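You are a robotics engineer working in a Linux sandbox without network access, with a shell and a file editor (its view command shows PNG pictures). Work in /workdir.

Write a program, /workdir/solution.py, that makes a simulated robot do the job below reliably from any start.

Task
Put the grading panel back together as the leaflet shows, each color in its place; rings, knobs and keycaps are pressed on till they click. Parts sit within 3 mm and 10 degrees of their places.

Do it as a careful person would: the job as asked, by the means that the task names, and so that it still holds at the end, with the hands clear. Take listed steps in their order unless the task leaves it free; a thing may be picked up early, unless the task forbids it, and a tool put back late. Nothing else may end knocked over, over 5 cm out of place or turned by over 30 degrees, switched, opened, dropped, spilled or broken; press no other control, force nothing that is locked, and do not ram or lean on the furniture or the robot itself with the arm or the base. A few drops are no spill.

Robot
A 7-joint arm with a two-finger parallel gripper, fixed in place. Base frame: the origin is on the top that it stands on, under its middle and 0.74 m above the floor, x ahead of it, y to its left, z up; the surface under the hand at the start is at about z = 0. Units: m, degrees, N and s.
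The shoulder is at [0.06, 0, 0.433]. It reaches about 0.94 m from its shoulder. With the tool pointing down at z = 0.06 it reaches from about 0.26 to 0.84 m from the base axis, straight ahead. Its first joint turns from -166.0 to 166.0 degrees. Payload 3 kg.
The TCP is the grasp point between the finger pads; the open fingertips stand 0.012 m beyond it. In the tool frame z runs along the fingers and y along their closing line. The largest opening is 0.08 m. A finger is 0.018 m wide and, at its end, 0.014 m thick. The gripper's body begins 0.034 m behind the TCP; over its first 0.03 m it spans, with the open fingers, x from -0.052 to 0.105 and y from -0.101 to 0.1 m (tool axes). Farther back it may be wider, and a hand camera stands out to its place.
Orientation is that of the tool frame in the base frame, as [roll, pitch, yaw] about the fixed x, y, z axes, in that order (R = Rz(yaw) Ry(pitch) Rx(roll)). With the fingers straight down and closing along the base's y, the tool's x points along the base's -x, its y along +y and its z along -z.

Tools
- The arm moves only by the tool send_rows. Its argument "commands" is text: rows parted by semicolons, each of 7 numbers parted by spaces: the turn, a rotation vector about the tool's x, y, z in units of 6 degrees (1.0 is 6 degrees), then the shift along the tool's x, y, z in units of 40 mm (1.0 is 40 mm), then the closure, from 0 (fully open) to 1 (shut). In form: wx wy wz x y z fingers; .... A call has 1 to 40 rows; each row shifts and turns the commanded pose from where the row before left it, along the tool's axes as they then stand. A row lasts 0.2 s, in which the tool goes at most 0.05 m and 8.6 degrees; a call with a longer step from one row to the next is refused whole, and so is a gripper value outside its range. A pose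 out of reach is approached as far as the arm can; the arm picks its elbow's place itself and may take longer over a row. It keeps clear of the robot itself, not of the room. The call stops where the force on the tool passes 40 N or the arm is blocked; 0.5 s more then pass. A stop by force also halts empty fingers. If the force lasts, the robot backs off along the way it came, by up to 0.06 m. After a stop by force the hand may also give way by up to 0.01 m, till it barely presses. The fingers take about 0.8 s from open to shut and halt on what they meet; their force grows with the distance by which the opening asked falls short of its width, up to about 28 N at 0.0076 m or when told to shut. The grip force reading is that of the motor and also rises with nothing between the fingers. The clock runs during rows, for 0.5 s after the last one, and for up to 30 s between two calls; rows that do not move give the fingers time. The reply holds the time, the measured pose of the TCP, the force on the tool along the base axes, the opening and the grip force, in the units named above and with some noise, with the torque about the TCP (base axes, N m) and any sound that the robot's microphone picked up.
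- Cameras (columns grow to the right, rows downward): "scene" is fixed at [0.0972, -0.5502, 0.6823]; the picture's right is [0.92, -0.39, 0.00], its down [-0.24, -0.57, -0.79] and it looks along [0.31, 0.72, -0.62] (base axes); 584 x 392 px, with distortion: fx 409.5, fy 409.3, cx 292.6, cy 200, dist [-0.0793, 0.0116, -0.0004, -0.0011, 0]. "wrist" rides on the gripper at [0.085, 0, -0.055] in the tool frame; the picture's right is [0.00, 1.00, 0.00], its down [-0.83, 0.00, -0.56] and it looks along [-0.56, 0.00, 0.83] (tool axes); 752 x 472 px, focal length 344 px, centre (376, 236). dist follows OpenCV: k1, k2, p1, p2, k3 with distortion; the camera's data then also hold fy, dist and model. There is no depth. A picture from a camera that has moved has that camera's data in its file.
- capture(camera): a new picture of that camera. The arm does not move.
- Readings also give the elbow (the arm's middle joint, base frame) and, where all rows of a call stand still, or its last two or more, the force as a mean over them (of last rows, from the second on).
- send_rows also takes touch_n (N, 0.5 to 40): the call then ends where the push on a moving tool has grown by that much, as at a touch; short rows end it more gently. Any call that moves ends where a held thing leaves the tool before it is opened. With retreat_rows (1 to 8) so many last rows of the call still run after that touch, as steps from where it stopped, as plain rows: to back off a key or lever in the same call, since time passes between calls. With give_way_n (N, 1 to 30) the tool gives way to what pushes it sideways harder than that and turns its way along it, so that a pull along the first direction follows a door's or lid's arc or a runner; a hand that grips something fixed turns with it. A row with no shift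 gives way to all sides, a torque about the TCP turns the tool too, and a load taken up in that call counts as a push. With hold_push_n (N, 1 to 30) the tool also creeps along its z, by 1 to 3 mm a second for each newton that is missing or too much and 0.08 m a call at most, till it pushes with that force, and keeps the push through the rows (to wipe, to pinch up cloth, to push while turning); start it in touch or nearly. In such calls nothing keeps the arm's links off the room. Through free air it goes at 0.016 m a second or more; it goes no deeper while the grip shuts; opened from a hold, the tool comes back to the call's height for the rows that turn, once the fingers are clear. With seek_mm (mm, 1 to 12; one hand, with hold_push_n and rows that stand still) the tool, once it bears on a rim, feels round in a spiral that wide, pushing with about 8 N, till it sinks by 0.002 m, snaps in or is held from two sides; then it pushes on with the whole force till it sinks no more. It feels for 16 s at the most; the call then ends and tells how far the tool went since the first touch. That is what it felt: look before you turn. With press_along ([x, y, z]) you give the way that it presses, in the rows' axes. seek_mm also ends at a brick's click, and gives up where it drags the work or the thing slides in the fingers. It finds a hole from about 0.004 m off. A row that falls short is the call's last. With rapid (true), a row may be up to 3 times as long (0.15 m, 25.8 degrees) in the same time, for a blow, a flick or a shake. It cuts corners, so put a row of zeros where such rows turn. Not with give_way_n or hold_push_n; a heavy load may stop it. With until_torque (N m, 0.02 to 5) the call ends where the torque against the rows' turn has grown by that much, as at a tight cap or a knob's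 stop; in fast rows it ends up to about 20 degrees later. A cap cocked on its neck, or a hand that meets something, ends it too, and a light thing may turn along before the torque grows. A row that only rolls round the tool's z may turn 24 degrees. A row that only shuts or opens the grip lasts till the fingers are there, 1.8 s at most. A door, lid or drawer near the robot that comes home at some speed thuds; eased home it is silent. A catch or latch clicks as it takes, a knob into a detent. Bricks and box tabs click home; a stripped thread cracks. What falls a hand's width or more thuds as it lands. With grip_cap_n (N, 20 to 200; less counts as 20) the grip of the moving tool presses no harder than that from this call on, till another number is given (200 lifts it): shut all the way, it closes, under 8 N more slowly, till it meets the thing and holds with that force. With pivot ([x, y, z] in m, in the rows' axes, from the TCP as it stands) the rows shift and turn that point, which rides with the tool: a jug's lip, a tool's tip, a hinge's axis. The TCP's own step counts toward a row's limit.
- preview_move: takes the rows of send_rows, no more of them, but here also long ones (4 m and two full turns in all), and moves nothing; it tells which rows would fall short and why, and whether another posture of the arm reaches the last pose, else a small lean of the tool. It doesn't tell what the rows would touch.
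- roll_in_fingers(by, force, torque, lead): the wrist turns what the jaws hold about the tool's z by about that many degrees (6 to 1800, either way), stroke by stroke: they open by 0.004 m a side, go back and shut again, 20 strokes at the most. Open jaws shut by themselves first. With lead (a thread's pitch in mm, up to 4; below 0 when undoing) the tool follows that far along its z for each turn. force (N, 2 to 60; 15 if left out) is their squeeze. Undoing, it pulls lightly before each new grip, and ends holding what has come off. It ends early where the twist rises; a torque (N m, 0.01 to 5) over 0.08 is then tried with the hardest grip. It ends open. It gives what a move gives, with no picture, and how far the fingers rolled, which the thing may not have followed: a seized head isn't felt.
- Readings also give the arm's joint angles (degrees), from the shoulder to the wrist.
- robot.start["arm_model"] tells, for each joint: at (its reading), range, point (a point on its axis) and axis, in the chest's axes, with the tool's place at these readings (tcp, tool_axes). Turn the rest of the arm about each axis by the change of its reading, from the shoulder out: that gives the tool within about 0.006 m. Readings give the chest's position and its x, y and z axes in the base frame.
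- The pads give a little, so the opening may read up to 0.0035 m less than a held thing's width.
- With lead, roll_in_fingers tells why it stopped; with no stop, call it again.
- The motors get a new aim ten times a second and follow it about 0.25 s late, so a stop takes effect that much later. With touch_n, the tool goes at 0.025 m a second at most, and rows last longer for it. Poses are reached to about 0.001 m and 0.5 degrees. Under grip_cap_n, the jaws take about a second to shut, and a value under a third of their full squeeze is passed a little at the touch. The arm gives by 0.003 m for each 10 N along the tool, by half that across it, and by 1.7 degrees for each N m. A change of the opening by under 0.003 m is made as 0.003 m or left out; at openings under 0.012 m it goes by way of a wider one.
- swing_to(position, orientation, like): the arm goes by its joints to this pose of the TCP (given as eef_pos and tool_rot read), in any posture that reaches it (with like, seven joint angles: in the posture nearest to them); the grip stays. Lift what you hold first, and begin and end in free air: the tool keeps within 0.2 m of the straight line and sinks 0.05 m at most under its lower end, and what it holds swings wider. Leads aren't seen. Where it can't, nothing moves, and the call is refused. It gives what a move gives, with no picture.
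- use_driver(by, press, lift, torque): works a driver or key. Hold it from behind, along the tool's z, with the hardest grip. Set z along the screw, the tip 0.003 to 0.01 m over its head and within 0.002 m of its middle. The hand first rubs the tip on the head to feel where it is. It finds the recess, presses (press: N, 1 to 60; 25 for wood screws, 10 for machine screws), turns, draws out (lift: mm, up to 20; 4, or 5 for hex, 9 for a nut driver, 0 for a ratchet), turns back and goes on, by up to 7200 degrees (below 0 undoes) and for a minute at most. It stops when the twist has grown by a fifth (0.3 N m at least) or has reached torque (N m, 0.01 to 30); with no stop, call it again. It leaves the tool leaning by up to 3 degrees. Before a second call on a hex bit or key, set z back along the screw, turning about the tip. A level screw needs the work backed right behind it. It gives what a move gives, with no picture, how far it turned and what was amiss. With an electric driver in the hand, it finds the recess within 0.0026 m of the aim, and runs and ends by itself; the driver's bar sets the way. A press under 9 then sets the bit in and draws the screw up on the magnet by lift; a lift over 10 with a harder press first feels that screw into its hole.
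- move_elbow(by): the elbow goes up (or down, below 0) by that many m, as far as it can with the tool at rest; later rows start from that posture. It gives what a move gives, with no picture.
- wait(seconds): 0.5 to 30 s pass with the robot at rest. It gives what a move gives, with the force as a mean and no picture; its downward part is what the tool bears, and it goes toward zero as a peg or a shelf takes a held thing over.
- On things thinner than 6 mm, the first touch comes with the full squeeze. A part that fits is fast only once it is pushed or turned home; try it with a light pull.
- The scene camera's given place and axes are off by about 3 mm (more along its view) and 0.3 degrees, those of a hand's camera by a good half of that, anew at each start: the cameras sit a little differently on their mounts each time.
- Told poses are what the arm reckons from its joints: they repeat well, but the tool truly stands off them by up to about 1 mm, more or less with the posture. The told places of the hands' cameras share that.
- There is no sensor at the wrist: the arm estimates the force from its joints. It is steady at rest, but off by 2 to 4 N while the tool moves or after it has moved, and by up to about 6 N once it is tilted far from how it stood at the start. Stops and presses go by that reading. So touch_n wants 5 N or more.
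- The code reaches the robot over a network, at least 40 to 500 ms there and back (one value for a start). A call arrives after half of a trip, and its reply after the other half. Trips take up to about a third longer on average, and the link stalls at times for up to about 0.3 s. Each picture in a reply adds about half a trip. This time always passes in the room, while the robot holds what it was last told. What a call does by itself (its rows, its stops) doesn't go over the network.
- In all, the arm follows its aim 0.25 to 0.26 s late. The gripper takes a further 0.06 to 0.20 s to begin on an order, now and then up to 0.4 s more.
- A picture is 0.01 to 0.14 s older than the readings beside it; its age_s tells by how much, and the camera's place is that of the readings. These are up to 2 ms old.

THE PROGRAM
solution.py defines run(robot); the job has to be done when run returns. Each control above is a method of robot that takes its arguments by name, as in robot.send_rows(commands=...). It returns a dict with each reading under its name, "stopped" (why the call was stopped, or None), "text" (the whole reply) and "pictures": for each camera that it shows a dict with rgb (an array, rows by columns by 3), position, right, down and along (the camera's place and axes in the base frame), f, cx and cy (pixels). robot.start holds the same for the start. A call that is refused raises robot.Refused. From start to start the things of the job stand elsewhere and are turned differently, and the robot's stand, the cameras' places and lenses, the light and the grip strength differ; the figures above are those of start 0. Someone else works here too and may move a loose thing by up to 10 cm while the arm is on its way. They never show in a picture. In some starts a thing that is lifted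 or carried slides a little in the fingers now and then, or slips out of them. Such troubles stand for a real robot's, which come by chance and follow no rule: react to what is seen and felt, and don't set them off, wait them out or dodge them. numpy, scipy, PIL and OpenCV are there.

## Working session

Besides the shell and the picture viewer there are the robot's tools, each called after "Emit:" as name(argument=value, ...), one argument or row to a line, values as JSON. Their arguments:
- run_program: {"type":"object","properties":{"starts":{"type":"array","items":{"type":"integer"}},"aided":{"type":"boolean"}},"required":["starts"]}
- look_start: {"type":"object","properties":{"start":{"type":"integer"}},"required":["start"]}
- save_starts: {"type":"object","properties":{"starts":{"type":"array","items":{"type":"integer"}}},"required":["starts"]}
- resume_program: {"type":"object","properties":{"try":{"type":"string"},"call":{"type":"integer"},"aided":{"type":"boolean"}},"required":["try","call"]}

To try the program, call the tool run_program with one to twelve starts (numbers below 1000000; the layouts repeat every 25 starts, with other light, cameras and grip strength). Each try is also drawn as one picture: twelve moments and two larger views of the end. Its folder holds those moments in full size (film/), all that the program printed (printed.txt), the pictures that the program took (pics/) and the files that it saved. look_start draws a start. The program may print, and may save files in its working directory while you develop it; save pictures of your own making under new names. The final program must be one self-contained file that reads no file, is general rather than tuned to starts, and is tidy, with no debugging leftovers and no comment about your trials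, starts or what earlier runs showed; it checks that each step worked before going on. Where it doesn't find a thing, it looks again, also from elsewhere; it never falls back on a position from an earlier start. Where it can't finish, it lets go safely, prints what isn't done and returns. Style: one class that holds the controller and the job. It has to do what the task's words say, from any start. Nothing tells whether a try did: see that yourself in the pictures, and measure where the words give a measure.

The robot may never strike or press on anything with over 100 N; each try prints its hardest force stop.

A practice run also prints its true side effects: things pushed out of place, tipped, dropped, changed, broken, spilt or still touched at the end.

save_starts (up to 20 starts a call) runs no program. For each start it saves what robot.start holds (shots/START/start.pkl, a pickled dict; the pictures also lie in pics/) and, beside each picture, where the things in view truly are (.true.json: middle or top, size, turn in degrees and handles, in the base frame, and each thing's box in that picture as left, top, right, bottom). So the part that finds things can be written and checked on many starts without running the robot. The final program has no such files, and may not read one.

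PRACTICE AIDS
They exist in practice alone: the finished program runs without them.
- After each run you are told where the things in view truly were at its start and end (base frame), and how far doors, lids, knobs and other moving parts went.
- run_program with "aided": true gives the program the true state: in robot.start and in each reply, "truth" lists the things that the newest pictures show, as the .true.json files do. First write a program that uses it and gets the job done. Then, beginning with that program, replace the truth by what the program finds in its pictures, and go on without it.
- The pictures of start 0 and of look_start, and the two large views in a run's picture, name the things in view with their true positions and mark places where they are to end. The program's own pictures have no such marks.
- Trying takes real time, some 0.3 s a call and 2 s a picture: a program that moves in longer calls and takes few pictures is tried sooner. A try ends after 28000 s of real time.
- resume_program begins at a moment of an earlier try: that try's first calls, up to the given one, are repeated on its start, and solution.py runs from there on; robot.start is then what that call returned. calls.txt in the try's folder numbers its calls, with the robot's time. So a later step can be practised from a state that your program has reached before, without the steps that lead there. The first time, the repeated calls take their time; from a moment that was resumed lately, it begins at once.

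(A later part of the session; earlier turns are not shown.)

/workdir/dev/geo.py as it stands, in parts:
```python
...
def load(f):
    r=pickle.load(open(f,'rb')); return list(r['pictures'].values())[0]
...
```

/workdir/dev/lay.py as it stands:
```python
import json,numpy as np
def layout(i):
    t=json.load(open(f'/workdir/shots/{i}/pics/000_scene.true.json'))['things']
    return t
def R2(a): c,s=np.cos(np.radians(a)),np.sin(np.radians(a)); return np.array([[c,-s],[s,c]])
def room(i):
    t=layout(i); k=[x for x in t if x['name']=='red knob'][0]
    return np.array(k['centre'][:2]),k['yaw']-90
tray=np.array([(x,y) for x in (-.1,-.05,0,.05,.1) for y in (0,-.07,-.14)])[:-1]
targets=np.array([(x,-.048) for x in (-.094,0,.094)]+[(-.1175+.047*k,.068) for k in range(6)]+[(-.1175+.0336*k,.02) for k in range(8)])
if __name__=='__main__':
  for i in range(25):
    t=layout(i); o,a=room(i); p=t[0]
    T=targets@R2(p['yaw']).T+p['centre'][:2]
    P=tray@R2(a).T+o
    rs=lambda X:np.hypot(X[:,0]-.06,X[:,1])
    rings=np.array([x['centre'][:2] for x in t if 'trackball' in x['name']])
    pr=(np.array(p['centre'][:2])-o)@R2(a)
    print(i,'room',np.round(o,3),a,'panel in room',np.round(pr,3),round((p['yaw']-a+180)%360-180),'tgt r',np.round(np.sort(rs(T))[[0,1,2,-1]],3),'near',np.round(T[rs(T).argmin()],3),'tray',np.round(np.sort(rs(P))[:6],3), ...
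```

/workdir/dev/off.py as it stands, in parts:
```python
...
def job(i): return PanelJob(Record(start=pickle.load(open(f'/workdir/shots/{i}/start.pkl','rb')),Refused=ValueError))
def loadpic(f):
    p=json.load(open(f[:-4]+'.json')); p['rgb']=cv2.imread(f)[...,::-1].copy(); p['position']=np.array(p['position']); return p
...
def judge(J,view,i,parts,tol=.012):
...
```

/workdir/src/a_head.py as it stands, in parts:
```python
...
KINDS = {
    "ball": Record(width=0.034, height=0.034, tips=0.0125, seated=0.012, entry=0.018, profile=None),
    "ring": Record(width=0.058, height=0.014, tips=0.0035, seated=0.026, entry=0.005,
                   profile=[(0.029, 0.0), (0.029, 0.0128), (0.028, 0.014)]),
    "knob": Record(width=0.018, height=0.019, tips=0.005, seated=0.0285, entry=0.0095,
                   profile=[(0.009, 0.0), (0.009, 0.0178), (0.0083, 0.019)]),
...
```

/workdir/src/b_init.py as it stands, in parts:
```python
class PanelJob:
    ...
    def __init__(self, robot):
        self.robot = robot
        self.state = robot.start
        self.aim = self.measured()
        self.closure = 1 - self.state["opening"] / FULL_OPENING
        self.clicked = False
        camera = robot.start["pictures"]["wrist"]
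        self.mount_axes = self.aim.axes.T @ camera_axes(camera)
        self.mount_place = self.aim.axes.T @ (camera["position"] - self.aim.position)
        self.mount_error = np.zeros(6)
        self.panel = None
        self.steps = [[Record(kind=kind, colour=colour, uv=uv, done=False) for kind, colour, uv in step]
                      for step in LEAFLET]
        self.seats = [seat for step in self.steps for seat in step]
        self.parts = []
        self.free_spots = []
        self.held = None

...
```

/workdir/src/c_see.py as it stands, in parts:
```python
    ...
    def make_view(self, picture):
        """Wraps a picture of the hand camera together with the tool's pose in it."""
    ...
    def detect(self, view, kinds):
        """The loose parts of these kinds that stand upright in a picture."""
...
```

Emit:
run_program(
  starts=[1,3,4,10,14,18,20,22],
  aided=true,
)

```text
start 1: the program ran to its end; ended at 59 s after 38 calls; force stops 0; side effects: none; picture: runs/009_start1/film.png
truly, at the start (base frame, m): grading panel middle [0.284, 0.163, 0.019], turned -90.0 degrees; black trackball middle [0.295, 0.39, 0.022], turned 90.0 degrees; grey trackball middle [0.38, 0.39, 0.022], turned 90.0 degrees; white trackball middle [0.21, 0.39, 0.022], turned 90.0 degrees; trackball ring middle [0.295, 0.49, 0.011], turned 90.0 degrees; trackball ring middle [0.38, 0.49, 0.011], turned 90.0 degrees; red knob middle [0.285, -0.08, 0.014], turned 91.0 degrees; green knob middle [0.288, -0.22, 0.014], turned 91.0 degrees; blue knob middle [0.337, -0.149, 0.014], turned 91.0 degrees; white knob middle [0.187, -0.152, 0.014], turned 91.0 degrees; white knob middle [0.237, -0.151, 0.014], turned 91.0 degrees; white knob middle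 [0.385, -0.078, 0.014], turned 91.0 degrees; yellow keycap middle [0.188, -0.222, 0.012], turned -98.0 degrees; yellow keycap middle [0.335, -0.079, 0.012], turned -89.0 degrees; teal keycap middle [0.235, -0.081, 0.012], turned -80.0 degrees; teal keycap middle [0.387, -0.148, 0.012], turned -98.0 degrees
truly, at the end (base frame, m): grading panel middle [0.284, 0.163, 0.019], turned -90.0 degrees; black trackball middle [0.295, 0.39, 0.022], turned 90.0 degrees; grey trackball middle [0.38, 0.39, 0.022], turned 90.0 degrees; white trackball middle [0.21, 0.39, 0.022], turned 90.0 degrees; trackball ring middle [0.295, 0.49, 0.011], turned 90.0 degrees; trackball ring middle [0.38, 0.49, 0.011], turned 90.0 degrees; red knob middle [0.285, -0.08, 0.014], turned 91.0 degrees; green knob middle [0.288, -0.22, 0.014], turned 91.0 degrees; blue knob middle [0.337, -0.149, 0.014], turned 91.0 degrees; white knob middle [0.187, -0.152, 0.014], turned 91.0 degrees; white knob middle [0.237, -0.151, 0.014], turned 91.0 degrees; white knob middle [0.385, -0.078, 0.014], turned 91.0 degrees; yellow keycap middle [0.188, -0.222, 0.012], turned -98.0 degrees; yellow keycap middle [0.335, -0.079, 0.012], turned -89.0 degrees; teal keycap middle [0.235, -0.081, 0.012], turned -80.0 degrees; teal keycap middle [0.387, -0.148, 0.012], turned -98.0 degrees
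panel [ 2.86016977e-01  1.63570331e-01 -1.29943346e-04  2.70610069e+02] 0.0
cal [np.float64(0.1957104294458308), np.float64(0.09579472091671166), np.float64(0.21571854553504993), np.float64(0.30638097911800033)] [ 2.86192802e-01  1.64033441e-01 -1.03829686e-04  2.70456232e+02] [ 0.12567171 -0.11210047 -1.09285302 -0.14155053  0.05158513  0.13735235]
[0.286 0.225 0.427] 21.3 [24.6, -1.5, 20.3, 134.8, 0.4, 85.1, -0.5]
[0.367 0.082 0.427] 23.7 [9.5, -1.5, 5.4, 134.9, 0.1, 85.0, -0.3]
[0.142 0.307 0.427] 26.7 [39.3, -2.0, 35.6, 135.0, 0.8, 85.0, -0.8]
[ 0.367 -0.081  0.427] 30.4 [-5.7, -1.5, -9.2, 134.9, -0.2, 85.1, 0.3]
[0.388 0.154 0.396] 32.8 [14.2, -6.5, 10.8, 140.8, 1.7, 52.8, -1.1]
[0.293 0.279 0.396] 35.3 [26.9, -6.9, 23.2, 140.7, 3.1, 53.1, -2.4]
[ 0.285 -0.224  0.426] 39.5 [-21.2, -1.5, -23.9, 134.9, -0.2, 85.1, 0.4]
[0.422 0.001 0.395] 42.0 [1.3, -6.5, -1.3, 141.0, 0.0, 52.5, 0.0]
[0.154 0.35  0.396] 45.2 [40.4, -7.9, 34.5, 140.8, 5.5, 53.0, -4.3]
[ 0.142 -0.306  0.425] 51.7 [-35.3, -1.8, -39.9, 135.0, -0.5, 84.9, 0.7]
[ 0.388 -0.151  0.396] 54.1 [-10.5, -6.7, -14.4, 141.0, -2.0, 52.8, 1.7]
[ 0.292 -0.276  0.395] 56.5 [-23.5, -7.5, -26.6, 141.3, -4.0, 52.4, 3.0]
[ 0.153 -0.348  0.395] 59.0 [-36.5, -8.2, -38.6, 141.0, -6.0, 52.7, 4.5]

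start 3: the program ran to its end; ended at 64 s after 38 calls; force stops 0; side effects: none; picture: runs/009_start3/film.png
truly, at the start (base frame, m): grading panel middle [0.42, -0.052, 0.019], turned 47.0 degrees; black trackball middle [0.555, 0.138, 0.022], turned 45.0 degrees; grey trackball middle [0.615, 0.078, 0.022], turned 45.0 degrees; white trackball middle [0.495, 0.198, 0.022], turned 45.0 degrees; trackball ring middle [0.602, 0.293, 0.011], turned -124.0 degrees; trackball ring middle [0.626, 0.208, 0.011], turned 45.0 degrees; trackball ring middle [0.686, 0.148, 0.011], turned 45.0 degrees; red knob middle [0.24, -0.182, 0.014], turned 47.0 degrees; green knob middle [0.145, -0.285, 0.014], turned 47.0 degrees; blue knob middle [0.229, -0.267, 0.014], turned 47.0 degrees; white knob middle [0.119, -0.166, 0.014], turned 47.0 degrees; white knob middle [0.155, -0.2, 0.014], turned 47.0 degrees; white knob middle [0.313, -0.25, 0.014], turned 47.0 degrees; yellow keycap middle [0.071, -0.217, 0.012], turned -142.0 degrees; yellow keycap middle [0.276, -0.216, 0.012], turned -133.0 degrees; teal keycap middle [0.203, -0.148, 0.012], turned -124.0 degrees
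truly, at the end (base frame, m): grading panel middle [0.42, -0.052, 0.019], turned 47.0 degrees; black trackball middle [0.555, 0.138, 0.022], turned 45.0 degrees; grey trackball middle [0.615, 0.078, 0.022], turned 45.0 degrees; trackball ring middle [0.686, 0.148, 0.011], turned 45.0 degrees; red knob middle [0.24, -0.182, 0.014], turned 47.0 degrees; green knob middle [0.145, -0.285, 0.014], turned 47.0 degrees; blue knob middle [0.229, -0.267, 0.014], turned 47.0 degrees; white knob middle [0.119, -0.166, 0.014], turned 47.0 degrees; white knob middle [0.155, -0.2, 0.014], turned 47.0 degrees; white knob middle [0.313, -0.25, 0.014], turned 47.0 degrees; yellow keycap middle [0.071, -0.217, 0.012], turned -142.0 degrees; yellow keycap middle [0.276, -0.216, 0.012], turned -133.0 degrees; teal keycap middle [0.203, -0.148, 0.012], turned -124.0 degrees; teal keycap middle [0.266, -0.301, 0.012], turned -142.0 degrees; orange keycap middle [0.108, -0.251, 0.012], turned -133.0 degrees; orange keycap middle [0.181, -0.319, 0.012], turned -124.0 degrees
panel [ 4.21568997e-01 -5.19031260e-02  7.93834954e-04  4.65616407e+01] 0.0
cal [np.float64(0.19420712107760804), np.float64(0.3193525715097722), np.float64(0.2800291129240715), np.float64(0.15647952345744068)] [ 4.19654717e-01 -5.23181674e-02 -1.77584786e-04  4.64601121e+01] [-0.21697676 -1.5708562  -0.15486233  0.09477883 -0.01398183  0.07579024]
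[ 0.366 -0.083  0.425] 21.8 [-47.3, -1.7, 32.1, 135.0, 0.7, 84.9, -0.7]
[0.366 0.081 0.426] 24.3 [-30.2, -2.0, 45.1, 134.9, 1.2, 85.2, -1.3]
[ 0.422 -0.001  0.395] 26.7 [-41.8, -8.4, 41.7, 140.5, 6.9, 53.5, -5.3]
[ 0.388 -0.154  0.394] 29.2 [-52.4, -7.1, 27.3, 140.8, 4.3, 53.0, -3.5]
[ 0.284 -0.225  0.425] 31.6 [-60.8, -1.5, 15.7, 135.0, 0.5, 84.9, -0.4]
[0.284 0.223 0.426] 35.4 [-21.6, -3.7, 66.4, 134.9, 2.6, 85.1, -2.7]
[0.389 0.151 0.394] 37.9 [-27.7, -10.5, 52.4, 140.6, 10.3, 53.6, -8.1]
[ 0.142 -0.306  0.425] 42.1 [-77.0, -1.4, 1.9, 135.0, -0.1, 84.9, -0.1]
[ 0.293 -0.278  0.394] 44.6 [-62.1, -6.5, 12.1, 140.8, 1.7, 52.9, -1.2]
[0.143 0.304 0.425] 49.8 [-9.0, -13.0, 82.7, 134.8, 9.3, 85.8, -9.8]
[0.294 0.275 0.394] 52.3 [-15.1, -14.7, 64.7, 140.4, 16.0, 54.6, -12.4]
[ 0.154 -0.349  0.394] 57.5 [-78.4, -6.5, 3.3, 141.0, 0.5, 52.6, -0.3]
[0.155 0.348 0.393] 63.6 [-1.9, -25.1, 75.7, 139.5, 28.1, 58.2, -21.3]

start 4: the program ran to its end; ended at 65 s after 40 calls; force stops 0; side effects: none; picture: runs/009_start4/film.png
truly, at the start (base frame, m): grading panel middle [0.443, -0.303, 0.019], turned -73.0 degrees; black trackball middle [0.69, -0.295, 0.022], turned 0.0 degrees; grey trackball middle [0.69, -0.38, 0.022], turned 0.0 degrees; white trackball middle [0.69, -0.21, 0.022], turned 0.0 degrees; trackball ring middle [0.784, -0.081, 0.007], turned 107.0 degrees; trackball ring middle [0.79, -0.295, 0.011], turned 0.0 degrees; trackball ring middle [0.79, -0.38, 0.011], turned 0.0 degrees; red knob middle [0.234, -0.286, 0.014], turned 3.0 degrees; green knob middle [0.094, -0.293, 0.014], turned 3.0 degrees; blue knob middle [0.166, -0.339, 0.014], turned 3.0 degrees; white knob middle [0.159, -0.189, 0.014], turned 3.0 degrees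; white knob middle [0.161, -0.239, 0.014], turned 3.0 degrees; white knob middle [0.239, -0.386, 0.014], turned 3.0 degrees; yellow keycap middle [0.089, -0.193, 0.012], turned 174.0 degrees; yellow keycap middle [0.236, -0.336, 0.012], turned -177.0 degrees; teal keycap middle [0.231, -0.236, 0.012], turned -168.0 degrees
truly, at the end (base frame, m): grading panel middle [0.443, -0.303, 0.019], turned -73.0 degrees; black trackball middle [0.69, -0.295, 0.022], turned 0.0 degrees; grey trackball middle [0.69, -0.38, 0.022], turned 0.0 degrees; white trackball middle [0.69, -0.21, 0.022], turned 0.0 degrees; trackball ring middle [0.784, -0.081, 0.007], turned 107.0 degrees; trackball ring middle [0.79, -0.295, 0.011], turned 0.0 degrees; trackball ring middle [0.79, -0.38, 0.011], turned 0.0 degrees; red knob middle [0.234, -0.286, 0.014], turned 3.0 degrees; green knob middle [0.094, -0.293, 0.014], turned 3.0 degrees; blue knob middle [0.166, -0.339, 0.014], turned 3.0 degrees; white knob middle [0.159, -0.189, 0.014], turned 3.0 degrees; white knob middle [0.161, -0.239, 0.014], turned 3.0 degrees; white knob middle [0.239, -0.386, 0.014], turned 3.0 degrees; yellow keycap middle [0.089, -0.193, 0.012], turned 174.0 degrees; yellow keycap middle [0.236, -0.336, 0.012], turned -177.0 degrees; teal keycap middle [0.231, -0.236, 0.012], turned -168.0 degrees
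panel [ 4.44753414e-01 -2.99758314e-01  2.05351983e-03  2.86704799e+02] 3.5
cal [np.float64(0.13923992000919747), np.float64(0.16209972081638727), np.float64(0.31229883761806876), np.float64(0.18895563992398995)] [ 4.45062584e-01 -3.00290611e-01  3.51875673e-04  2.86746051e+02] [0.07534309 0.32419262 1.50340108 0.2466902  0.04934312 0.03804095]
[ 0.295 -0.278  0.394] 29.3 [-134.5, -43.1, 80.2, 137.3, 44.7, 68.7, -34.0]
[ 0.39  -0.153  0.394] 32.1 [-110.2, -46.4, 80.4, 137.2, 47.4, 70.6, -36.0]
[ 0.285 -0.224  0.425] 34.9 [-136.0, -42.1, 85.5, 133.0, 28.0, 94.6, -30.9]
[ 0.368 -0.08   0.425] 37.7 [-106.5, -45.1, 85.6, 132.5, 29.5, 96.0, -32.9]
[ 0.155 -0.35   0.395] 41.2 [-157.0, -36.0, 79.1, 138.2, 38.8, 64.2, -29.6]
[ 0.144 -0.306  0.425] 44.0 [-163.6, -27.0, 85.7, 133.9, 18.6, 89.3, -20.1]
[0.423 0.002 0.393] 47.9 [-85.0, -46.5, 80.2, 137.4, 47.5, 70.8, -35.9]
[0.366 0.083 0.424] 50.7 [-76.3, -46.5, 85.3, 132.9, 30.4, 96.3, -33.9]
[0.283 0.226 0.423] 53.4 [-46.6, -48.8, 85.2, 132.7, 31.9, 97.5, -35.4]
[0.39  0.154 0.395] 56.4 [-60.7, -48.6, 80.3, 136.9, 48.7, 72.3, -37.1]
[0.143 0.308 0.424] 59.5 [-15.6, -38.3, 85.9, 133.3, 25.6, 92.9, -28.3]
[0.294 0.279 0.394] 62.3 [-32.0, -36.5, 79.2, 138.3, 38.7, 64.3, -29.7]
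[0.154 0.352 0.393] 65.1 [-6.6, -35.0, 79.0, 138.5, 37.9, 63.4, -28.6]

start 10: the program ran to its end; ended at 69 s after 42 calls; force stops 0; side effects: none; picture: runs/009_start10/film.png
truly, at the start (base frame, m): grading panel middle [0.401, -0.276, 0.019], turned 179.0 degrees; black trackball middle [0.639, -0.294, 0.022], turned -2.0 degrees; grey trackball middle [0.636, -0.378, 0.022], turned -2.0 degrees; white trackball middle [0.642, -0.209, 0.022], turned -2.0 degrees; trackball ring middle [0.665, -0.048, 0.007], turned -6.0 degrees; trackball ring middle [0.739, -0.297, 0.011], turned -2.0 degrees; trackball ring middle [0.736, -0.382, 0.011], turned -2.0 degrees; red knob middle [0.175, -0.295, 0.014], turned 0.0 degrees; green knob middle [0.035, -0.295, 0.014], turned 0.0 degrees; blue knob middle [0.105, -0.345, 0.014], turned 0.0 degrees; white knob middle [0.105, -0.195, 0.014], turned 0.0 degrees; white knob middle [0.105, -0.245, 0.014], turned 0.0 degrees; white knob middle [0.175, -0.395, 0.014], turned 0.0 degrees; yellow keycap middle [0.035, -0.195, 0.012], turned 171.0 degrees; yellow keycap middle [0.175, -0.345, 0.012], turned 180.0 degrees; teal keycap middle [0.175, -0.245, 0.012], turned -171.0 degrees
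truly, at the end (base frame, m): grading panel middle [0.401, -0.276, 0.019], turned 179.0 degrees; black trackball middle [0.639, -0.294, 0.022], turned -2.0 degrees; grey trackball middle [0.636, -0.378, 0.022], turned -2.0 degrees; white trackball middle [0.642, -0.209, 0.022], turned -2.0 degrees; trackball ring middle [0.665, -0.048, 0.007], turned -6.0 degrees; trackball ring middle [0.739, -0.297, 0.011], turned -2.0 degrees; trackball ring middle [0.736, -0.382, 0.011], turned -2.0 degrees; red knob middle [0.175, -0.295, 0.014], turned 0.0 degrees; green knob middle [0.035, -0.295, 0.014], turned 0.0 degrees; blue knob middle [0.105, -0.345, 0.014], turned 0.0 degrees; white knob middle [0.105, -0.195, 0.014], turned 0.0 degrees; white knob middle [0.105, -0.245, 0.014], turned 0.0 degrees; white knob middle [0.175, -0.395, 0.014], turned 0.0 degrees; yellow keycap middle [0.035, -0.195, 0.012], turned 171.0 degrees; yellow keycap middle [0.175, -0.345, 0.012], turned 180.0 degrees; teal keycap middle [0.175, -0.245, 0.012], turned -171.0 degrees
panel [ 4.01812593e-01 -2.78317836e-01 -7.61875792e-04  1.79349828e+02] 10.1
cal [np.float64(0.20798907518320803), np.float64(0.1737635541315099), np.float64(0.10529496179184057), np.float64(0.11750284404823047)] [ 4.01995765e-01 -2.78555466e-01 -5.95694562e-05  1.79475018e+02] [ 0.70964497 -0.36045257 -0.58639637  0.02228652 -0.05839388 -0.08049925]
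[ 0.293 -0.277  0.395] 35.0 [-154.2, 24.6, 105.2, 139.8, -27.4, 58.0, 20.9]
[ 0.388 -0.153  0.395] 37.6 [-133.9, 19.3, 109.6, 140.2, -21.9, 55.9, 16.8]
[ 0.284 -0.225  0.427] 40.3 [-139.4, 18.2, 96.1, 134.7, -12.7, 86.8, 13.7]
[ 0.367 -0.081  0.427] 42.9 [-114.8, 9.6, 100.9, 135.0, -6.8, 85.4, 7.3]
[ 0.143 -0.307  0.426] 46.2 [-163.8, 44.0, 94.5, 132.9, -29.0, 95.4, 31.9]
[ 0.155 -0.35   0.396] 48.8 [-163.6, 72.5, 101.5, 134.8, -64.2, 90.7, 47.2]
[0.422 0.001 0.396] 52.4 [-91.6, 60.7, 100.3, 136.1, -57.4, 80.8, 42.7]
[0.367 0.082 0.427] 55.0 [-72.0, 56.1, 95.6, 131.7, -35.4, 101.4, 40.0]
[0.285 0.224 0.427] 57.6 [-42.3, 53.7, 95.2, 131.8, -34.2, 100.1, 38.3]
[0.388 0.153 0.396] 60.2 [-66.9, 58.0, 100.0, 136.0, -55.3, 79.1, 41.5]
[0.142 0.306 0.428] 62.9 [-12.9, 48.8, 94.8, 132.1, -31.6, 97.8, 35.4]
[0.292 0.277 0.395] 65.7 [-43.0, 53.3, 99.7, 136.6, -52.5, 75.5, 39.3]
[0.153 0.349 0.395] 68.3 [-18.6, 50.6, 99.6, 136.9, -50.7, 73.5, 38.2]

start 14: the program crashed; ended at 2 s after 1 calls; force stops 0; side effects: none; picture: runs/009_start14/film.png
truly, at the start (base frame, m): grading panel middle [0.294, 0.406, 0.019], turned 159.0 degrees; black trackball middle [0.295, 0.64, 0.022], turned 90.0 degrees; grey trackball middle [0.38, 0.64, 0.022], turned 90.0 degrees; white trackball middle [0.21, 0.64, 0.022], turned 90.0 degrees; trackball ring middle [0.097, 0.694, 0.007], turned -20.0 degrees; trackball ring middle [0.295, 0.74, 0.011], turned 90.0 degrees; trackball ring middle [0.38, 0.74, 0.011], turned 90.0 degrees; red knob middle [0.292, 0.194, 0.014], turned 88.0 degrees; green knob middle [0.286, 0.054, 0.014], turned 88.0 degrees; blue knob middle [0.339, 0.122, 0.014], turned 88.0 degrees; white knob middle [0.189, 0.128, 0.014], turned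 88.0 degrees; white knob middle [0.239, 0.126, 0.014], turned 88.0 degrees; white knob middle [0.392, 0.19, 0.014], turned 88.0 degrees; yellow keycap middle [0.187, 0.058, 0.012], turned -101.0 degrees; yellow keycap middle [0.342, 0.192, 0.012], turned -92.0 degrees; teal keycap middle [0.242, 0.196, 0.012], turned -83.0 degrees
truly, at the end (base frame, m): grading panel middle [0.294, 0.406, 0.019], turned 159.0 degrees; black trackball middle [0.295, 0.64, 0.022], turned 90.0 degrees; grey trackball middle [0.38, 0.64, 0.022], turned 90.0 degrees; white trackball middle [0.21, 0.64, 0.022], turned 90.0 degrees; trackball ring middle [0.097, 0.694, 0.007], turned -20.0 degrees; trackball ring middle [0.295, 0.74, 0.011], turned 90.0 degrees; trackball ring middle [0.38, 0.74, 0.011], turned 90.0 degrees; red knob middle [0.292, 0.194, 0.014], turned 88.0 degrees; green knob middle [0.286, 0.054, 0.014], turned 88.0 degrees; blue knob middle [0.339, 0.122, 0.014], turned 88.0 degrees; white knob middle [0.189, 0.128, 0.014], turned 88.0 degrees; white knob middle [0.239, 0.126, 0.014], turned 88.0 degrees; white knob middle [0.392, 0.19, 0.014], turned 88.0 degrees; yellow keycap middle [0.187, 0.058, 0.012], turned -101.0 degrees; yellow keycap middle [0.342, 0.192, 0.012], turned -92.0 degrees; teal keycap middle [0.242, 0.196, 0.012], turned -83.0 degrees
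Traceback (most recent call last):
  File "solution.py", line 742, in run
    if not J.search_panel(v): J.find_panel(np.array([.45,0.05]))
                              ~~~~~~~~~~~~^^^^^^^^^^^^^^^^^^^^^^
  File "solution.py", line 718, in find_panel
    if not any(self.search_panel(view) for view in self.scan(around)):
           ~~~^^^^^^^^^^^^^^^^^^^^^^^^^^^^^^^^^^^^^^^^^^^^^^^^^^^^^^^
  File "solution.py", line 718, in <genexpr>
    if not any(self.search_panel(view) for view in self.scan(around)):
                                                   ~~~~~~~~~^^^^^^^^
  File "solution.py", line 714, in scan
    self.travel(self.lookout(target))
    ~~~~~~~~~~~^^^^^^^^^^^^^^^^^^^^^^
  File "solution.py", line 292, in travel
    self.go(*self.route(goal))
    ~~~~~~~^^^^^^^^^^^^^^^^^^^
  File "solution.py", line 260, in go
    if not self.move(*poses, **options):
           ~~~~~~~~~^^^^^^^^^^^^^^^^^^^
  File "solution.py", line 251, in move
    self.send(self.rows(list(poses), stride, 7.5) + self.still(), **options)
    ~~~~~~~~~^^^^^^^^^^^^^^^^^^^^^^^^^^^^^^^^^^^^^^^^^^^^^^^^^^^^^^^^^^^^^^^
  File "solution.py", line 241, in send
    self.state = self.robot.send_rows(commands=as_text(rows[first:first + 40]), **options)
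                 ~~~~~~~~~~~~~~~~~~~~^^^^^^^^^^^^^^^^^^^^^^^^^^^^^^^^^^^^^^^^^^^^^^^^^^^^^
Refused: -0.00125 is not a number from 0 to 1

start 18: the program crashed; ended at 2 s after 1 calls; force stops 0; side effects: none; picture: runs/009_start18/film.png
truly, at the start (base frame, m): grading panel middle [0.363, -0.003, 0.019], turned -128.0 degrees; black trackball middle [0.555, 0.138, 0.022], turned 45.0 degrees; grey trackball middle [0.615, 0.078, 0.022], turned 45.0 degrees; white trackball middle [0.495, 0.198, 0.022], turned 45.0 degrees; trackball ring middle [0.626, 0.208, 0.011], turned 45.0 degrees; trackball ring middle [0.686, 0.148, 0.011], turned 45.0 degrees; red knob middle [0.227, -0.185, 0.014], turned 44.0 degrees; green knob middle [0.126, -0.282, 0.014], turned 44.0 degrees; blue knob middle [0.211, -0.27, 0.014], turned 44.0 degrees; white knob middle [0.107, -0.161, 0.014], turned 44.0 degrees; white knob middle [0.142, -0.197, 0.014], turned 44.0 degrees; white knob middle [0.296, -0.258, 0.014], turned 44.0 degrees; yellow keycap middle [0.057, -0.21, 0.012], turned -145.0 degrees; yellow keycap middle [0.261, -0.221, 0.012], turned -136.0 degrees; teal keycap middle [0.192, -0.149, 0.012], turned -127.0 degrees; teal keycap middle [0.245, -0.306, 0.012], turned -145.0 degrees
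truly, at the end (base frame, m): grading panel middle [0.363, -0.003, 0.019], turned -128.0 degrees; black trackball middle [0.555, 0.138, 0.022], turned 45.0 degrees; grey trackball middle [0.615, 0.078, 0.022], turned 45.0 degrees; white trackball middle [0.495, 0.198, 0.022], turned 45.0 degrees; trackball ring middle [0.626, 0.208, 0.011], turned 45.0 degrees; trackball ring middle [0.686, 0.148, 0.011], turned 45.0 degrees; red knob middle [0.227, -0.185, 0.014], turned 44.0 degrees; green knob middle [0.126, -0.282, 0.014], turned 44.0 degrees; blue knob middle [0.211, -0.27, 0.014], turned 44.0 degrees; white knob middle [0.107, -0.161, 0.014], turned 44.0 degrees; white knob middle [0.142, -0.197, 0.014], turned 44.0 degrees; white knob middle [0.296, -0.258, 0.014], turned 44.0 degrees; yellow keycap middle [0.057, -0.21, 0.012], turned -145.0 degrees; yellow keycap middle [0.261, -0.221, 0.012], turned -136.0 degrees; teal keycap middle [0.192, -0.149, 0.012], turned -127.0 degrees; teal keycap middle [0.245, -0.306, 0.012], turned -145.0 degrees
Traceback (most recent call last):
  File "solution.py", line 742, in run
    if not J.search_panel(v): J.find_panel(np.array([.45,0.05]))
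                              ~~~~~~~~~~~~^^^^^^^^^^^^^^^^^^^^^^
  File "solution.py", line 718, in find_panel
    if not any(self.search_panel(view) for view in self.scan(around)):
           ~~~^^^^^^^^^^^^^^^^^^^^^^^^^^^^^^^^^^^^^^^^^^^^^^^^^^^^^^^
  File "solution.py", line 718, in <genexpr>
    if not any(self.search_panel(view) for view in self.scan(around)):
                                                   ~~~~~~~~~^^^^^^^^
  File "solution.py", line 714, in scan
    self.travel(self.lookout(target))
    ~~~~~~~~~~~^^^^^^^^^^^^^^^^^^^^^^
  File "solution.py", line 292, in travel
    self.go(*self.route(goal))
    ~~~~~~~^^^^^^^^^^^^^^^^^^^
  File "solution.py", line 260, in go
    if not self.move(*poses, **options):
           ~~~~~~~~~^^^^^^^^^^^^^^^^^^^
  File "solution.py", line 251, in move
    self.send(self.rows(list(poses), stride, 7.5) + self.still(), **options)
    ~~~~~~~~~^^^^^^^^^^^^^^^^^^^^^^^^^^^^^^^^^^^^^^^^^^^^^^^^^^^^^^^^^^^^^^^
  File "solution.py", line 241, in send
    self.state = self.robot.send_rows(commands=as_text(rows[first:first + 40]), **options)
                 ~~~~~~~~~~~~~~~~~~~~^^^^^^^^^^^^^^^^^^^^^^^^^^^^^^^^^^^^^^^^^^^^^^^^^^^^^
Refused: -0.00125 is not a number from 0 to 1

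start 20: the program ran to its end; ended at 96 s after 48 calls; force stops 0; side effects: none; picture: runs/009_start20/film.png
truly, at the start (base frame, m): grading panel middle [0.218, 0.321, 0.019], turned -165.0 degrees; black trackball middle [0.308, 0.536, 0.022], turned 90.0 degrees; grey trackball middle [0.393, 0.535, 0.022], turned 90.0 degrees; white trackball middle [0.223, 0.536, 0.022], turned 90.0 degrees; trackball ring middle [0.019, 0.614, 0.007], turned -51.0 degrees; trackball ring middle [0.309, 0.636, 0.011], turned 90.0 degrees; trackball ring middle [0.394, 0.635, 0.011], turned 90.0 degrees; red knob middle [0.288, 0.124, 0.014], turned 90.0 degrees; green knob middle [0.289, -0.016, 0.014], turned 90.0 degrees; blue knob middle [0.338, 0.054, 0.014], turned 90.0 degrees; white knob middle [0.188, 0.053, 0.014], turned 90.0 degrees; white knob middle [0.238, 0.053, 0.014], turned 90.0 degrees; white knob middle [0.388, 0.124, 0.014], turned 90.0 degrees; yellow keycap middle [0.189, -0.017, 0.012], turned -99.0 degrees; yellow keycap middle [0.338, 0.124, 0.012], turned -90.0 degrees; teal keycap middle [0.238, 0.123, 0.012], turned -81.0 degrees
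truly, at the end (base frame, m): grading panel middle [0.218, 0.321, 0.019], turned -165.0 degrees; black trackball middle [0.308, 0.536, 0.022], turned 90.0 degrees; grey trackball middle [0.393, 0.535, 0.022], turned 90.0 degrees; white trackball middle [0.223, 0.536, 0.022], turned 90.0 degrees; trackball ring middle [0.019, 0.614, 0.007], turned -51.0 degrees; trackball ring middle [0.309, 0.636, 0.011], turned 90.0 degrees; trackball ring middle [0.394, 0.635, 0.011], turned 90.0 degrees; red knob middle [0.288, 0.124, 0.014], turned 90.0 degrees; green knob middle [0.289, -0.016, 0.014], turned 90.0 degrees; blue knob middle [0.338, 0.054, 0.014], turned 90.0 degrees; white knob middle [0.188, 0.053, 0.014], turned 90.0 degrees; white knob middle [0.238, 0.053, 0.014], turned 90.0 degrees; white knob middle [0.388, 0.124, 0.014], turned 90.0 degrees; yellow keycap middle [0.189, -0.017, 0.012], turned -99.0 degrees; yellow keycap middle [0.338, 0.124, 0.012], turned -90.0 degrees; teal keycap middle [0.238, 0.123, 0.012], turned -81.0 degrees
panel [ 2.17584887e-01  3.17874603e-01 -2.66195353e-03  1.94762951e+02] 23.3
cal [np.float64(0.16516399549269026), np.float64(0.09934853861404828), np.float64(0.24162598821200995), np.float64(0.2286367998117682)] [ 2.16716073e-01  3.18906178e-01 -1.20036886e-04  1.94773896e+02] [ 1.5325543  -0.54238366 -3.00025062 -0.05602715 -0.14268383 -0.00858986]
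[0.139 0.306 0.429] 51.6 [-14.1, -27.9, 86.1, 133.9, 19.1, 89.5, -20.8]
[0.282 0.224 0.429] 55.0 [-42.7, -23.4, 85.1, 134.3, 16.2, 88.1, -17.6]
[0.151 0.348 0.397] 58.3 [-5.2, -32.0, 78.1, 138.8, 35.0, 61.7, -26.8]
[0.289 0.276 0.398] 61.8 [-27.8, -27.4, 76.3, 139.3, 30.1, 59.4, -23.2]
[0.365 0.082 0.43 ] 65.3 [-68.5, -12.0, 82.3, 134.6, 8.4, 85.9, -9.3]
[0.385 0.153 0.398] 68.8 [-49.2, -21.3, 73.3, 139.6, 23.7, 57.2, -18.1]
[ 0.365 -0.081  0.43 ] 73.0 [-77.1, -3.7, 61.9, 135.0, 2.2, 85.1, -2.1]
[ 0.284 -0.225  0.428] 77.2 [-88.8, -1.6, 43.7, 134.8, 0.7, 85.1, -0.8]
[ 0.419 -0.     0.397] 80.5 [-67.9, -16.6, 67.3, 140.4, 18.6, 54.8, -14.6]
[ 0.142 -0.308  0.428] 84.8 [-104.0, -1.2, 28.9, 134.6, 0.2, 85.1, -0.3]
[ 0.387 -0.152  0.398] 88.3 [-81.4, -11.6, 56.1, 140.5, 12.0, 53.7, -9.1]
[ 0.291 -0.277  0.397] 91.9 [-91.9, -8.6, 41.7, 140.9, 7.1, 52.9, -5.6]
[ 0.153 -0.349  0.397] 95.2 [-105.0, -7.5, 29.9, 141.0, 4.6, 52.5, -3.6]

start 22: the program ran to its end; ended at 74 s after 42 calls; force stops 0; side effects: none; picture: runs/009_start22/film.png
truly, at the start (base frame, m): grading panel middle [0.279, 0.401, 0.019], turned -88.0 degrees; black trackball middle [0.295, 0.64, 0.022], turned 90.0 degrees; grey trackball middle [0.38, 0.64, 0.022], turned 90.0 degrees; white trackball middle [0.21, 0.64, 0.022], turned 90.0 degrees; trackball ring middle [0.091, 0.677, 0.007], turned 24.0 degrees; trackball ring middle [0.295, 0.74, 0.011], turned 90.0 degrees; trackball ring middle [0.38, 0.74, 0.011], turned 90.0 degrees; red knob middle [0.29, 0.179, 0.014], turned 86.0 degrees; green knob middle [0.282, 0.039, 0.014], turned 86.0 degrees; blue knob middle [0.336, 0.106, 0.014], turned 86.0 degrees; white knob middle [0.186, 0.115, 0.014], turned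 86.0 degrees; white knob middle [0.236, 0.112, 0.014], turned 86.0 degrees; white knob middle [0.39, 0.172, 0.014], turned 86.0 degrees; yellow keycap middle [0.182, 0.045, 0.012], turned -103.0 degrees; yellow keycap middle [0.34, 0.175, 0.012], turned -94.0 degrees; teal keycap middle [0.241, 0.182, 0.012], turned -85.0 degrees
truly, at the end (base frame, m): grading panel middle [0.279, 0.401, 0.019], turned -88.0 degrees; black trackball middle [0.295, 0.64, 0.022], turned 90.0 degrees; grey trackball middle [0.38, 0.64, 0.022], turned 90.0 degrees; white trackball middle [0.21, 0.64, 0.022], turned 90.0 degrees; trackball ring middle [0.091, 0.677, 0.007], turned 24.0 degrees; trackball ring middle [0.295, 0.74, 0.011], turned 90.0 degrees; trackball ring middle [0.38, 0.74, 0.011], turned 90.0 degrees; red knob middle [0.29, 0.179, 0.014], turned 86.0 degrees; green knob middle [0.282, 0.039, 0.014], turned 86.0 degrees; blue knob middle [0.336, 0.106, 0.014], turned 86.0 degrees; white knob middle [0.186, 0.115, 0.014], turned 86.0 degrees; white knob middle [0.236, 0.112, 0.014], turned 86.0 degrees; white knob middle [0.39, 0.172, 0.014], turned 86.0 degrees; yellow keycap middle [0.182, 0.045, 0.012], turned -103.0 degrees; yellow keycap middle [0.34, 0.175, 0.012], turned -94.0 degrees; teal keycap middle [0.241, 0.182, 0.012], turned -85.0 degrees
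panel [2.83037750e-01 3.99615570e-01 2.02694720e-04 2.71908257e+02] 9.1
cal [np.float64(0.11101739735216046), np.float64(0.14776957161744814), np.float64(0.25289809732322394), np.float64(0.16364895818600636)] [ 2.80985834e-01  4.01361897e-01 -7.89605457e-05  2.71977668e+02] [ 1.78396647 -0.80844304  0.3158742  -0.02453392 -0.0244967  -0.04606722]
[0.293 0.279 0.395] 35.1 [-2.3, -10.4, 52.0, 140.6, 10.0, 53.5, -7.8]
[0.153 0.351 0.395] 38.2 [11.6, -13.9, 62.9, 140.3, 14.9, 54.7, -11.5]
[0.142 0.308 0.426] 41.4 [8.2, -3.5, 66.4, 134.7, 2.1, 85.3, -2.4]
[0.285 0.226 0.427] 44.6 [-5.3, -2.1, 50.0, 134.7, 1.1, 85.4, -1.5]
[0.389 0.155 0.396] 47.8 [-17.6, -8.6, 42.2, 140.5, 7.2, 53.5, -5.7]
[0.366 0.085 0.425] 51.2 [-22.4, -1.8, 37.3, 135.0, 0.9, 84.8, -0.8]
[ 0.366 -0.079  0.425] 54.4 [-35.7, -1.8, 20.7, 135.2, 0.4, 84.7, -0.8]
[0.422 0.003 0.394] 57.6 [-27.0, -7.3, 27.1, 141.0, 3.9, 52.6, -2.9]
[ 0.285 -0.221  0.425] 60.8 [-52.0, -1.8, 7.0, 135.3, 0.2, 84.7, 0.0]
[ 0.144 -0.304  0.425] 64.0 [-65.7, -1.9, -9.4, 135.3, -0.1, 84.6, 0.3]
[ 0.389 -0.15   0.394] 67.3 [-42.2, -7.1, 17.2, 141.2, 2.6, 52.3, -1.9]
[ 0.294 -0.275  0.395] 70.4 [-53.7, -6.6, 3.6, 141.0, 0.3, 52.6, -0.5]
[ 0.155 -0.348  0.395] 73.5 [-65.0, -6.8, -10.2, 141.1, -1.1, 52.5, 0.5]
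```

```bash
cd /workdir; ls runs/009_start10 runs/009_start10/pics | head -30; cut -c1-200 runs/009_start10/calls.txt | head -24; python3 - <<'EOF'
import pickle,numpy as np
for i in (0,3,4,10,13,20):
    s=pickle.load(open(f'/workdir/shots/{i}/start.pkl','rb')); print(i,s['joint angles'],s['eef_pos'],s['tool_rot'],s['chest axes'])
print(s['arm_model'])
EOF
```

```text
runs/009_start10:
cal.json
calls.txt
film
film.png
pics
printed.txt
solution.py

runs/009_start10/pics:
000_scene.json
000_scene.png
000_wrist.json
000_wrist.png
003_wrist.json
003_wrist.png
005_wrist.json
005_wrist.png
010_wrist.json
010_wrist.png
013_wrist.json
013_wrist.png
017_wrist.json
017_wrist.png
020_wrist.json
020_wrist.png
023_wrist.json
023_wrist.png
025_wrist.json
025_wrist.png
1 5.9 s send_rows
2 6.0 s capture
3 10.1 s send_rows
4 10.2 s capture
5 11.5 s preview_move
6 17.3 s send_rows
7 17.4 s capture
8 17.8 s preview_move
9 21.0 s send_rows
10 21.1 s capture
11 21.4 s preview_move
12 24.6 s send_rows
13 24.7 s capture
14 25.1 s preview_move
15 28.3 s send_rows
16 28.4 s capture
17 35.0 s send_rows
18 35.2 s capture
19 37.6 s send_rows
20 37.8 s capture
21 40.3 s send_rows
22 40.4 s capture
23 42.9 s send_rows
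24 43.0 s capture
0 [8.2, -14.6, -23.4, 147.7, -8.0, 46.0, -9.0] [0.4726, -0.1107, 0.343] [180.0, 0.0, 180.0] [[1.0, 0.0004, 0.0], [-0.0004, 1.0, 0.0], [0.0, 0.0, 1.0]]
3 [4.1, -6.5, -3.4, 150.8, -0.6, 35.6, 1.2] [0.4851, 0.0055, 0.2852] [180.0, 0.0, -180.0] [[1.0, -0.0002, 0.0], [0.0002, 1.0, 0.0], [0.0, 0.0, 1.0]]
4 [-48.9, 4.6, 37.2, 145.9, -5.5, 30.5, -7.1] [0.5079, -0.0868, 0.2467] [-180.0, 0.1, 180.0] [[1.0, 0.0, 0.0], [0.0, 1.0, 0.0], [0.0, 0.0, 1.0]]
10 [-91.0, -4.0, -0.5, 148.2, -0.1, 35.8, -91.5] [0.0482, -0.44, 0.2843] [-179.9, 0.0, -180.0] [[1.0, 0.0, 0.0], [0.0, 1.0, 0.0], [0.0, 0.0, 1.0]]
13 [-47.5, 6.1, -1.2, 139.0, 0.3, 34.9, -48.9] [0.3838, -0.3692, 0.264] [180.0, 0.0, -180.0] [[1.0, 0.0, 0.0], [0.0, 1.0, 0.0], [0.0, 0.0, 1.0]]
20 [20.1, -12.6, 1.2, 158.6, 0.5, 34.0, 20.9] [0.4165, 0.1385, 0.2797] [180.0, 0.0, -180.0] [[1.0, 0.0004, 0.0], [-0.0004, 1.0, 0.0], [0.0, 0.0, 1.0]]
{'at': [20.09, -12.59, 1.18, 158.62, 0.46, 34.02, 20.86], 'range': [[-164.0, 164.0], [-99.0, 99.0], [-164.0, 164.0], [6.0, 174.0], [-164.0, 164.0], [-33.0, 179.0], [-209.0, 119.0]], 'point': [[0.06, 0.0, 0.0], [0.06, 0.0, 0.0], [-0.0047, -0.0237, 0.3084], [0.0703, 0.0056, 0.3264], [0.3345, 0.107, 0.0541], [0.3345, 0.107, 0.0541], [0.4167, 0.1383, -0.053]], 'axis': [[0.0, 0.0, 1.0], [-0.3435, 0.9391, 0.0], [-0.2047, -0.0749, 0.9759], [-0.3623, 0.9321, -0.0045], [0.5221, 0.199, -0.8293], [-0.3561, 0.9345, 0.0], [-0.0008, -0.0003, -1.0]], 'slides': [False, False, False, False, False, False, False], 'tcp': [0.4166, 0.1382, -0.153], 'tool_axes': [[-1.0, 0.0, 0.0008], [0.0, 1.0, -0.0003], [-0.0008, -0.0003, -1.0]]}
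```

View /workdir/runs/009_start10/film.png

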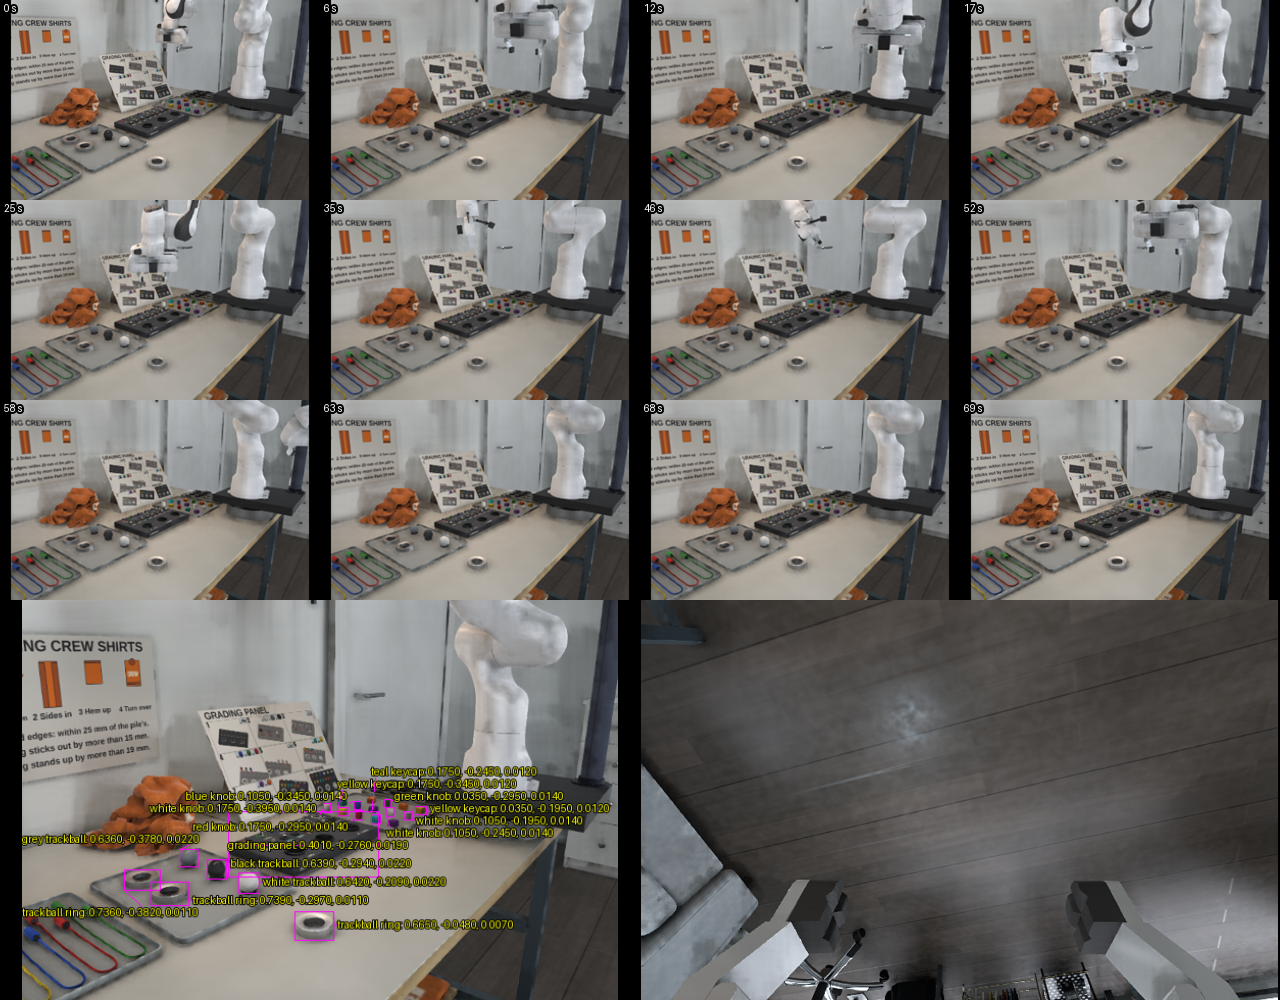

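```bash
cd /workdir; sed -i 's|self.closure = 1 - self.state\["opening"\] / FULL_OPENING|self.closure = 0.0|' src/b_init.py
cat > dev/t6.py <<'EOF'
from off import *
import re
rec=[]
for d in sorted(glob.glob('/workdir/runs/009_start*')):
    if not os.path.exists(d+'/cal.json'): continue
    i=int(d.split('start')[1]); c=json.load(open(d+'/cal.json'))
    J=job(i); J.panel=np.array(c['panel']); J.mount_error=np.array(c['err'])
    for f in sorted(glob.glob(d+'/pics/*_wrist.png'))[1:]:
        v=J.make_view(loadpic(f)); parts=J.detect(v,list(KINDS)); good,bad,miss=judge(J,v,i,parts,tol=.006)
        for p,t in good: rec.append((i,f,p,t))
        for p in bad: rec.append((i,f,p,None))
        for t in miss: rec.append((i,f,None,t,np.linalg.norm(np.r_[t[2],0]-v.origin)))
pickle.dump(rec,open('/tmp/rec.pkl','wb'))
G={};B={};M={}
for r in rec:
    if r[2] is None: M.setdefault(r[3][:2],[]).append(round(r[4],2))
    elif r[3] is None: B.setdefault((r[2].kind,r[2].colour),[]).append(r[2].quality)
    else: G.setdefault(r[3][:2],[]).append((r[2].quality,r[2].lightness,r[2].colour==r[3][1],1000*np.linalg.norm(r[2].centre[:2]-r[3][2])))
for k,v in sorted(G.items()):
    v=np.array(v,float); b=np.array(B.get(k,[0]))
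    print(k,len(v),'q',np.round(np.percentile(v[:,0],[0,10,50]),2),'L',np.round(np.percentile(v[:,1],[0,50,100]),2),'col %.2f'%v[:,2].mean(),'err',np.round(np.percentile(v[:,3],[50,90]),1),'bad',len(b),np.round(np.percentile(b,[50,90,100]),2),'miss',len(M.get(k,[])),sorted(M.get(k,[]))[:6])
EOF
cd dev; time python3 t6.py
```

```text
('ball', 'black') 47 q [0.37 0.44 0.56] L [0.22 0.28 0.47] col 1.00 err [2.8 4.2] bad 274 [0.41 0.5  0.81] miss 0 []
('ball', 'grey') 33 q [0.33 0.36 0.7 ] L [0.62 0.79 0.98] col 1.00 err [2.4 5.3] bad 426 [0.4  0.53 0.73] miss 12 [np.float64(0.44), np.float64(0.45), np.float64(0.46), np.float64(0.53), np.float64(0.53), np.float64(0.54)]
('ball', 'white') 37 q [0.42 0.81 0.92] L [1.03 1.34 1.52] col 0.97 err [1.5 2.3] bad 190 [0.43 0.57 0.67] miss 1 [np.float64(0.43)]
('keycap', 'orange') 77 q [0.46 0.69 0.83] L [0.77 0.88 1.04] col 1.00 err [1.9 3.3] bad 54 [0.44 0.51 0.65] miss 0 []
('keycap', 'purple') 86 q [0.57 0.63 0.78] L [0.66 0.75 0.92] col 1.00 err [2.1 3. ] bad 12 [0.46 0.54 0.62] miss 0 []
('keycap', 'teal') 95 q [0.52 0.59 0.75] L [0.81 0.94 1.07] col 1.00 err [1.9 3.1] bad 16 [0.52 0.66 0.74] miss 0 []
('keycap', 'yellow') 80 q [0.4  0.59 0.75] L [0.79 1.08 1.22] col 1.00 err [2.  3.2] bad 27 [0.53 0.64 0.73] miss 0 []
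('knob', 'blue') 42 q [0.51 0.54 0.73] L [0.64 0.72 0.82] col 1.00 err [1.8 3.3] bad 18 [0.51 0.64 0.86] miss 0 []
('knob', 'green') 39 q [0.51 0.59 0.64] L [0.57 0.62 0.72] col 1.00 err [2.  3.3] bad 21 [0.42 0.7  0.81] miss 0 []
('knob', 'red') 42 q [0.51 0.58 0.71] L [0.66 0.73 0.81] col 1.00 err [2.  3.1] bad 33 [0.42 0.62 0.88] miss 0 []
('knob', 'white') 136 q [0.53 0.78 0.93] L [1.26 1.49 1.62] col 1.00 err [2.  3.1] bad 356 [0.59 0.73 0.93] miss 1 [np.float64(0.36)]
('ring', 'silver') 56 q [0.4  0.57 0.75] L [0.93 1.18 1.67] col 1.00 err [3.3 5.1] bad 354 [0.38 0.49 0.76] miss 6 [np.float64(0.46), np.float64(0.49), np.float64(0.54), np.float64(0.54), np.float64(0.6), np.float64(0.61)]
real	0m40.739s
user	0m37.950s
sys	0m2.707s
```

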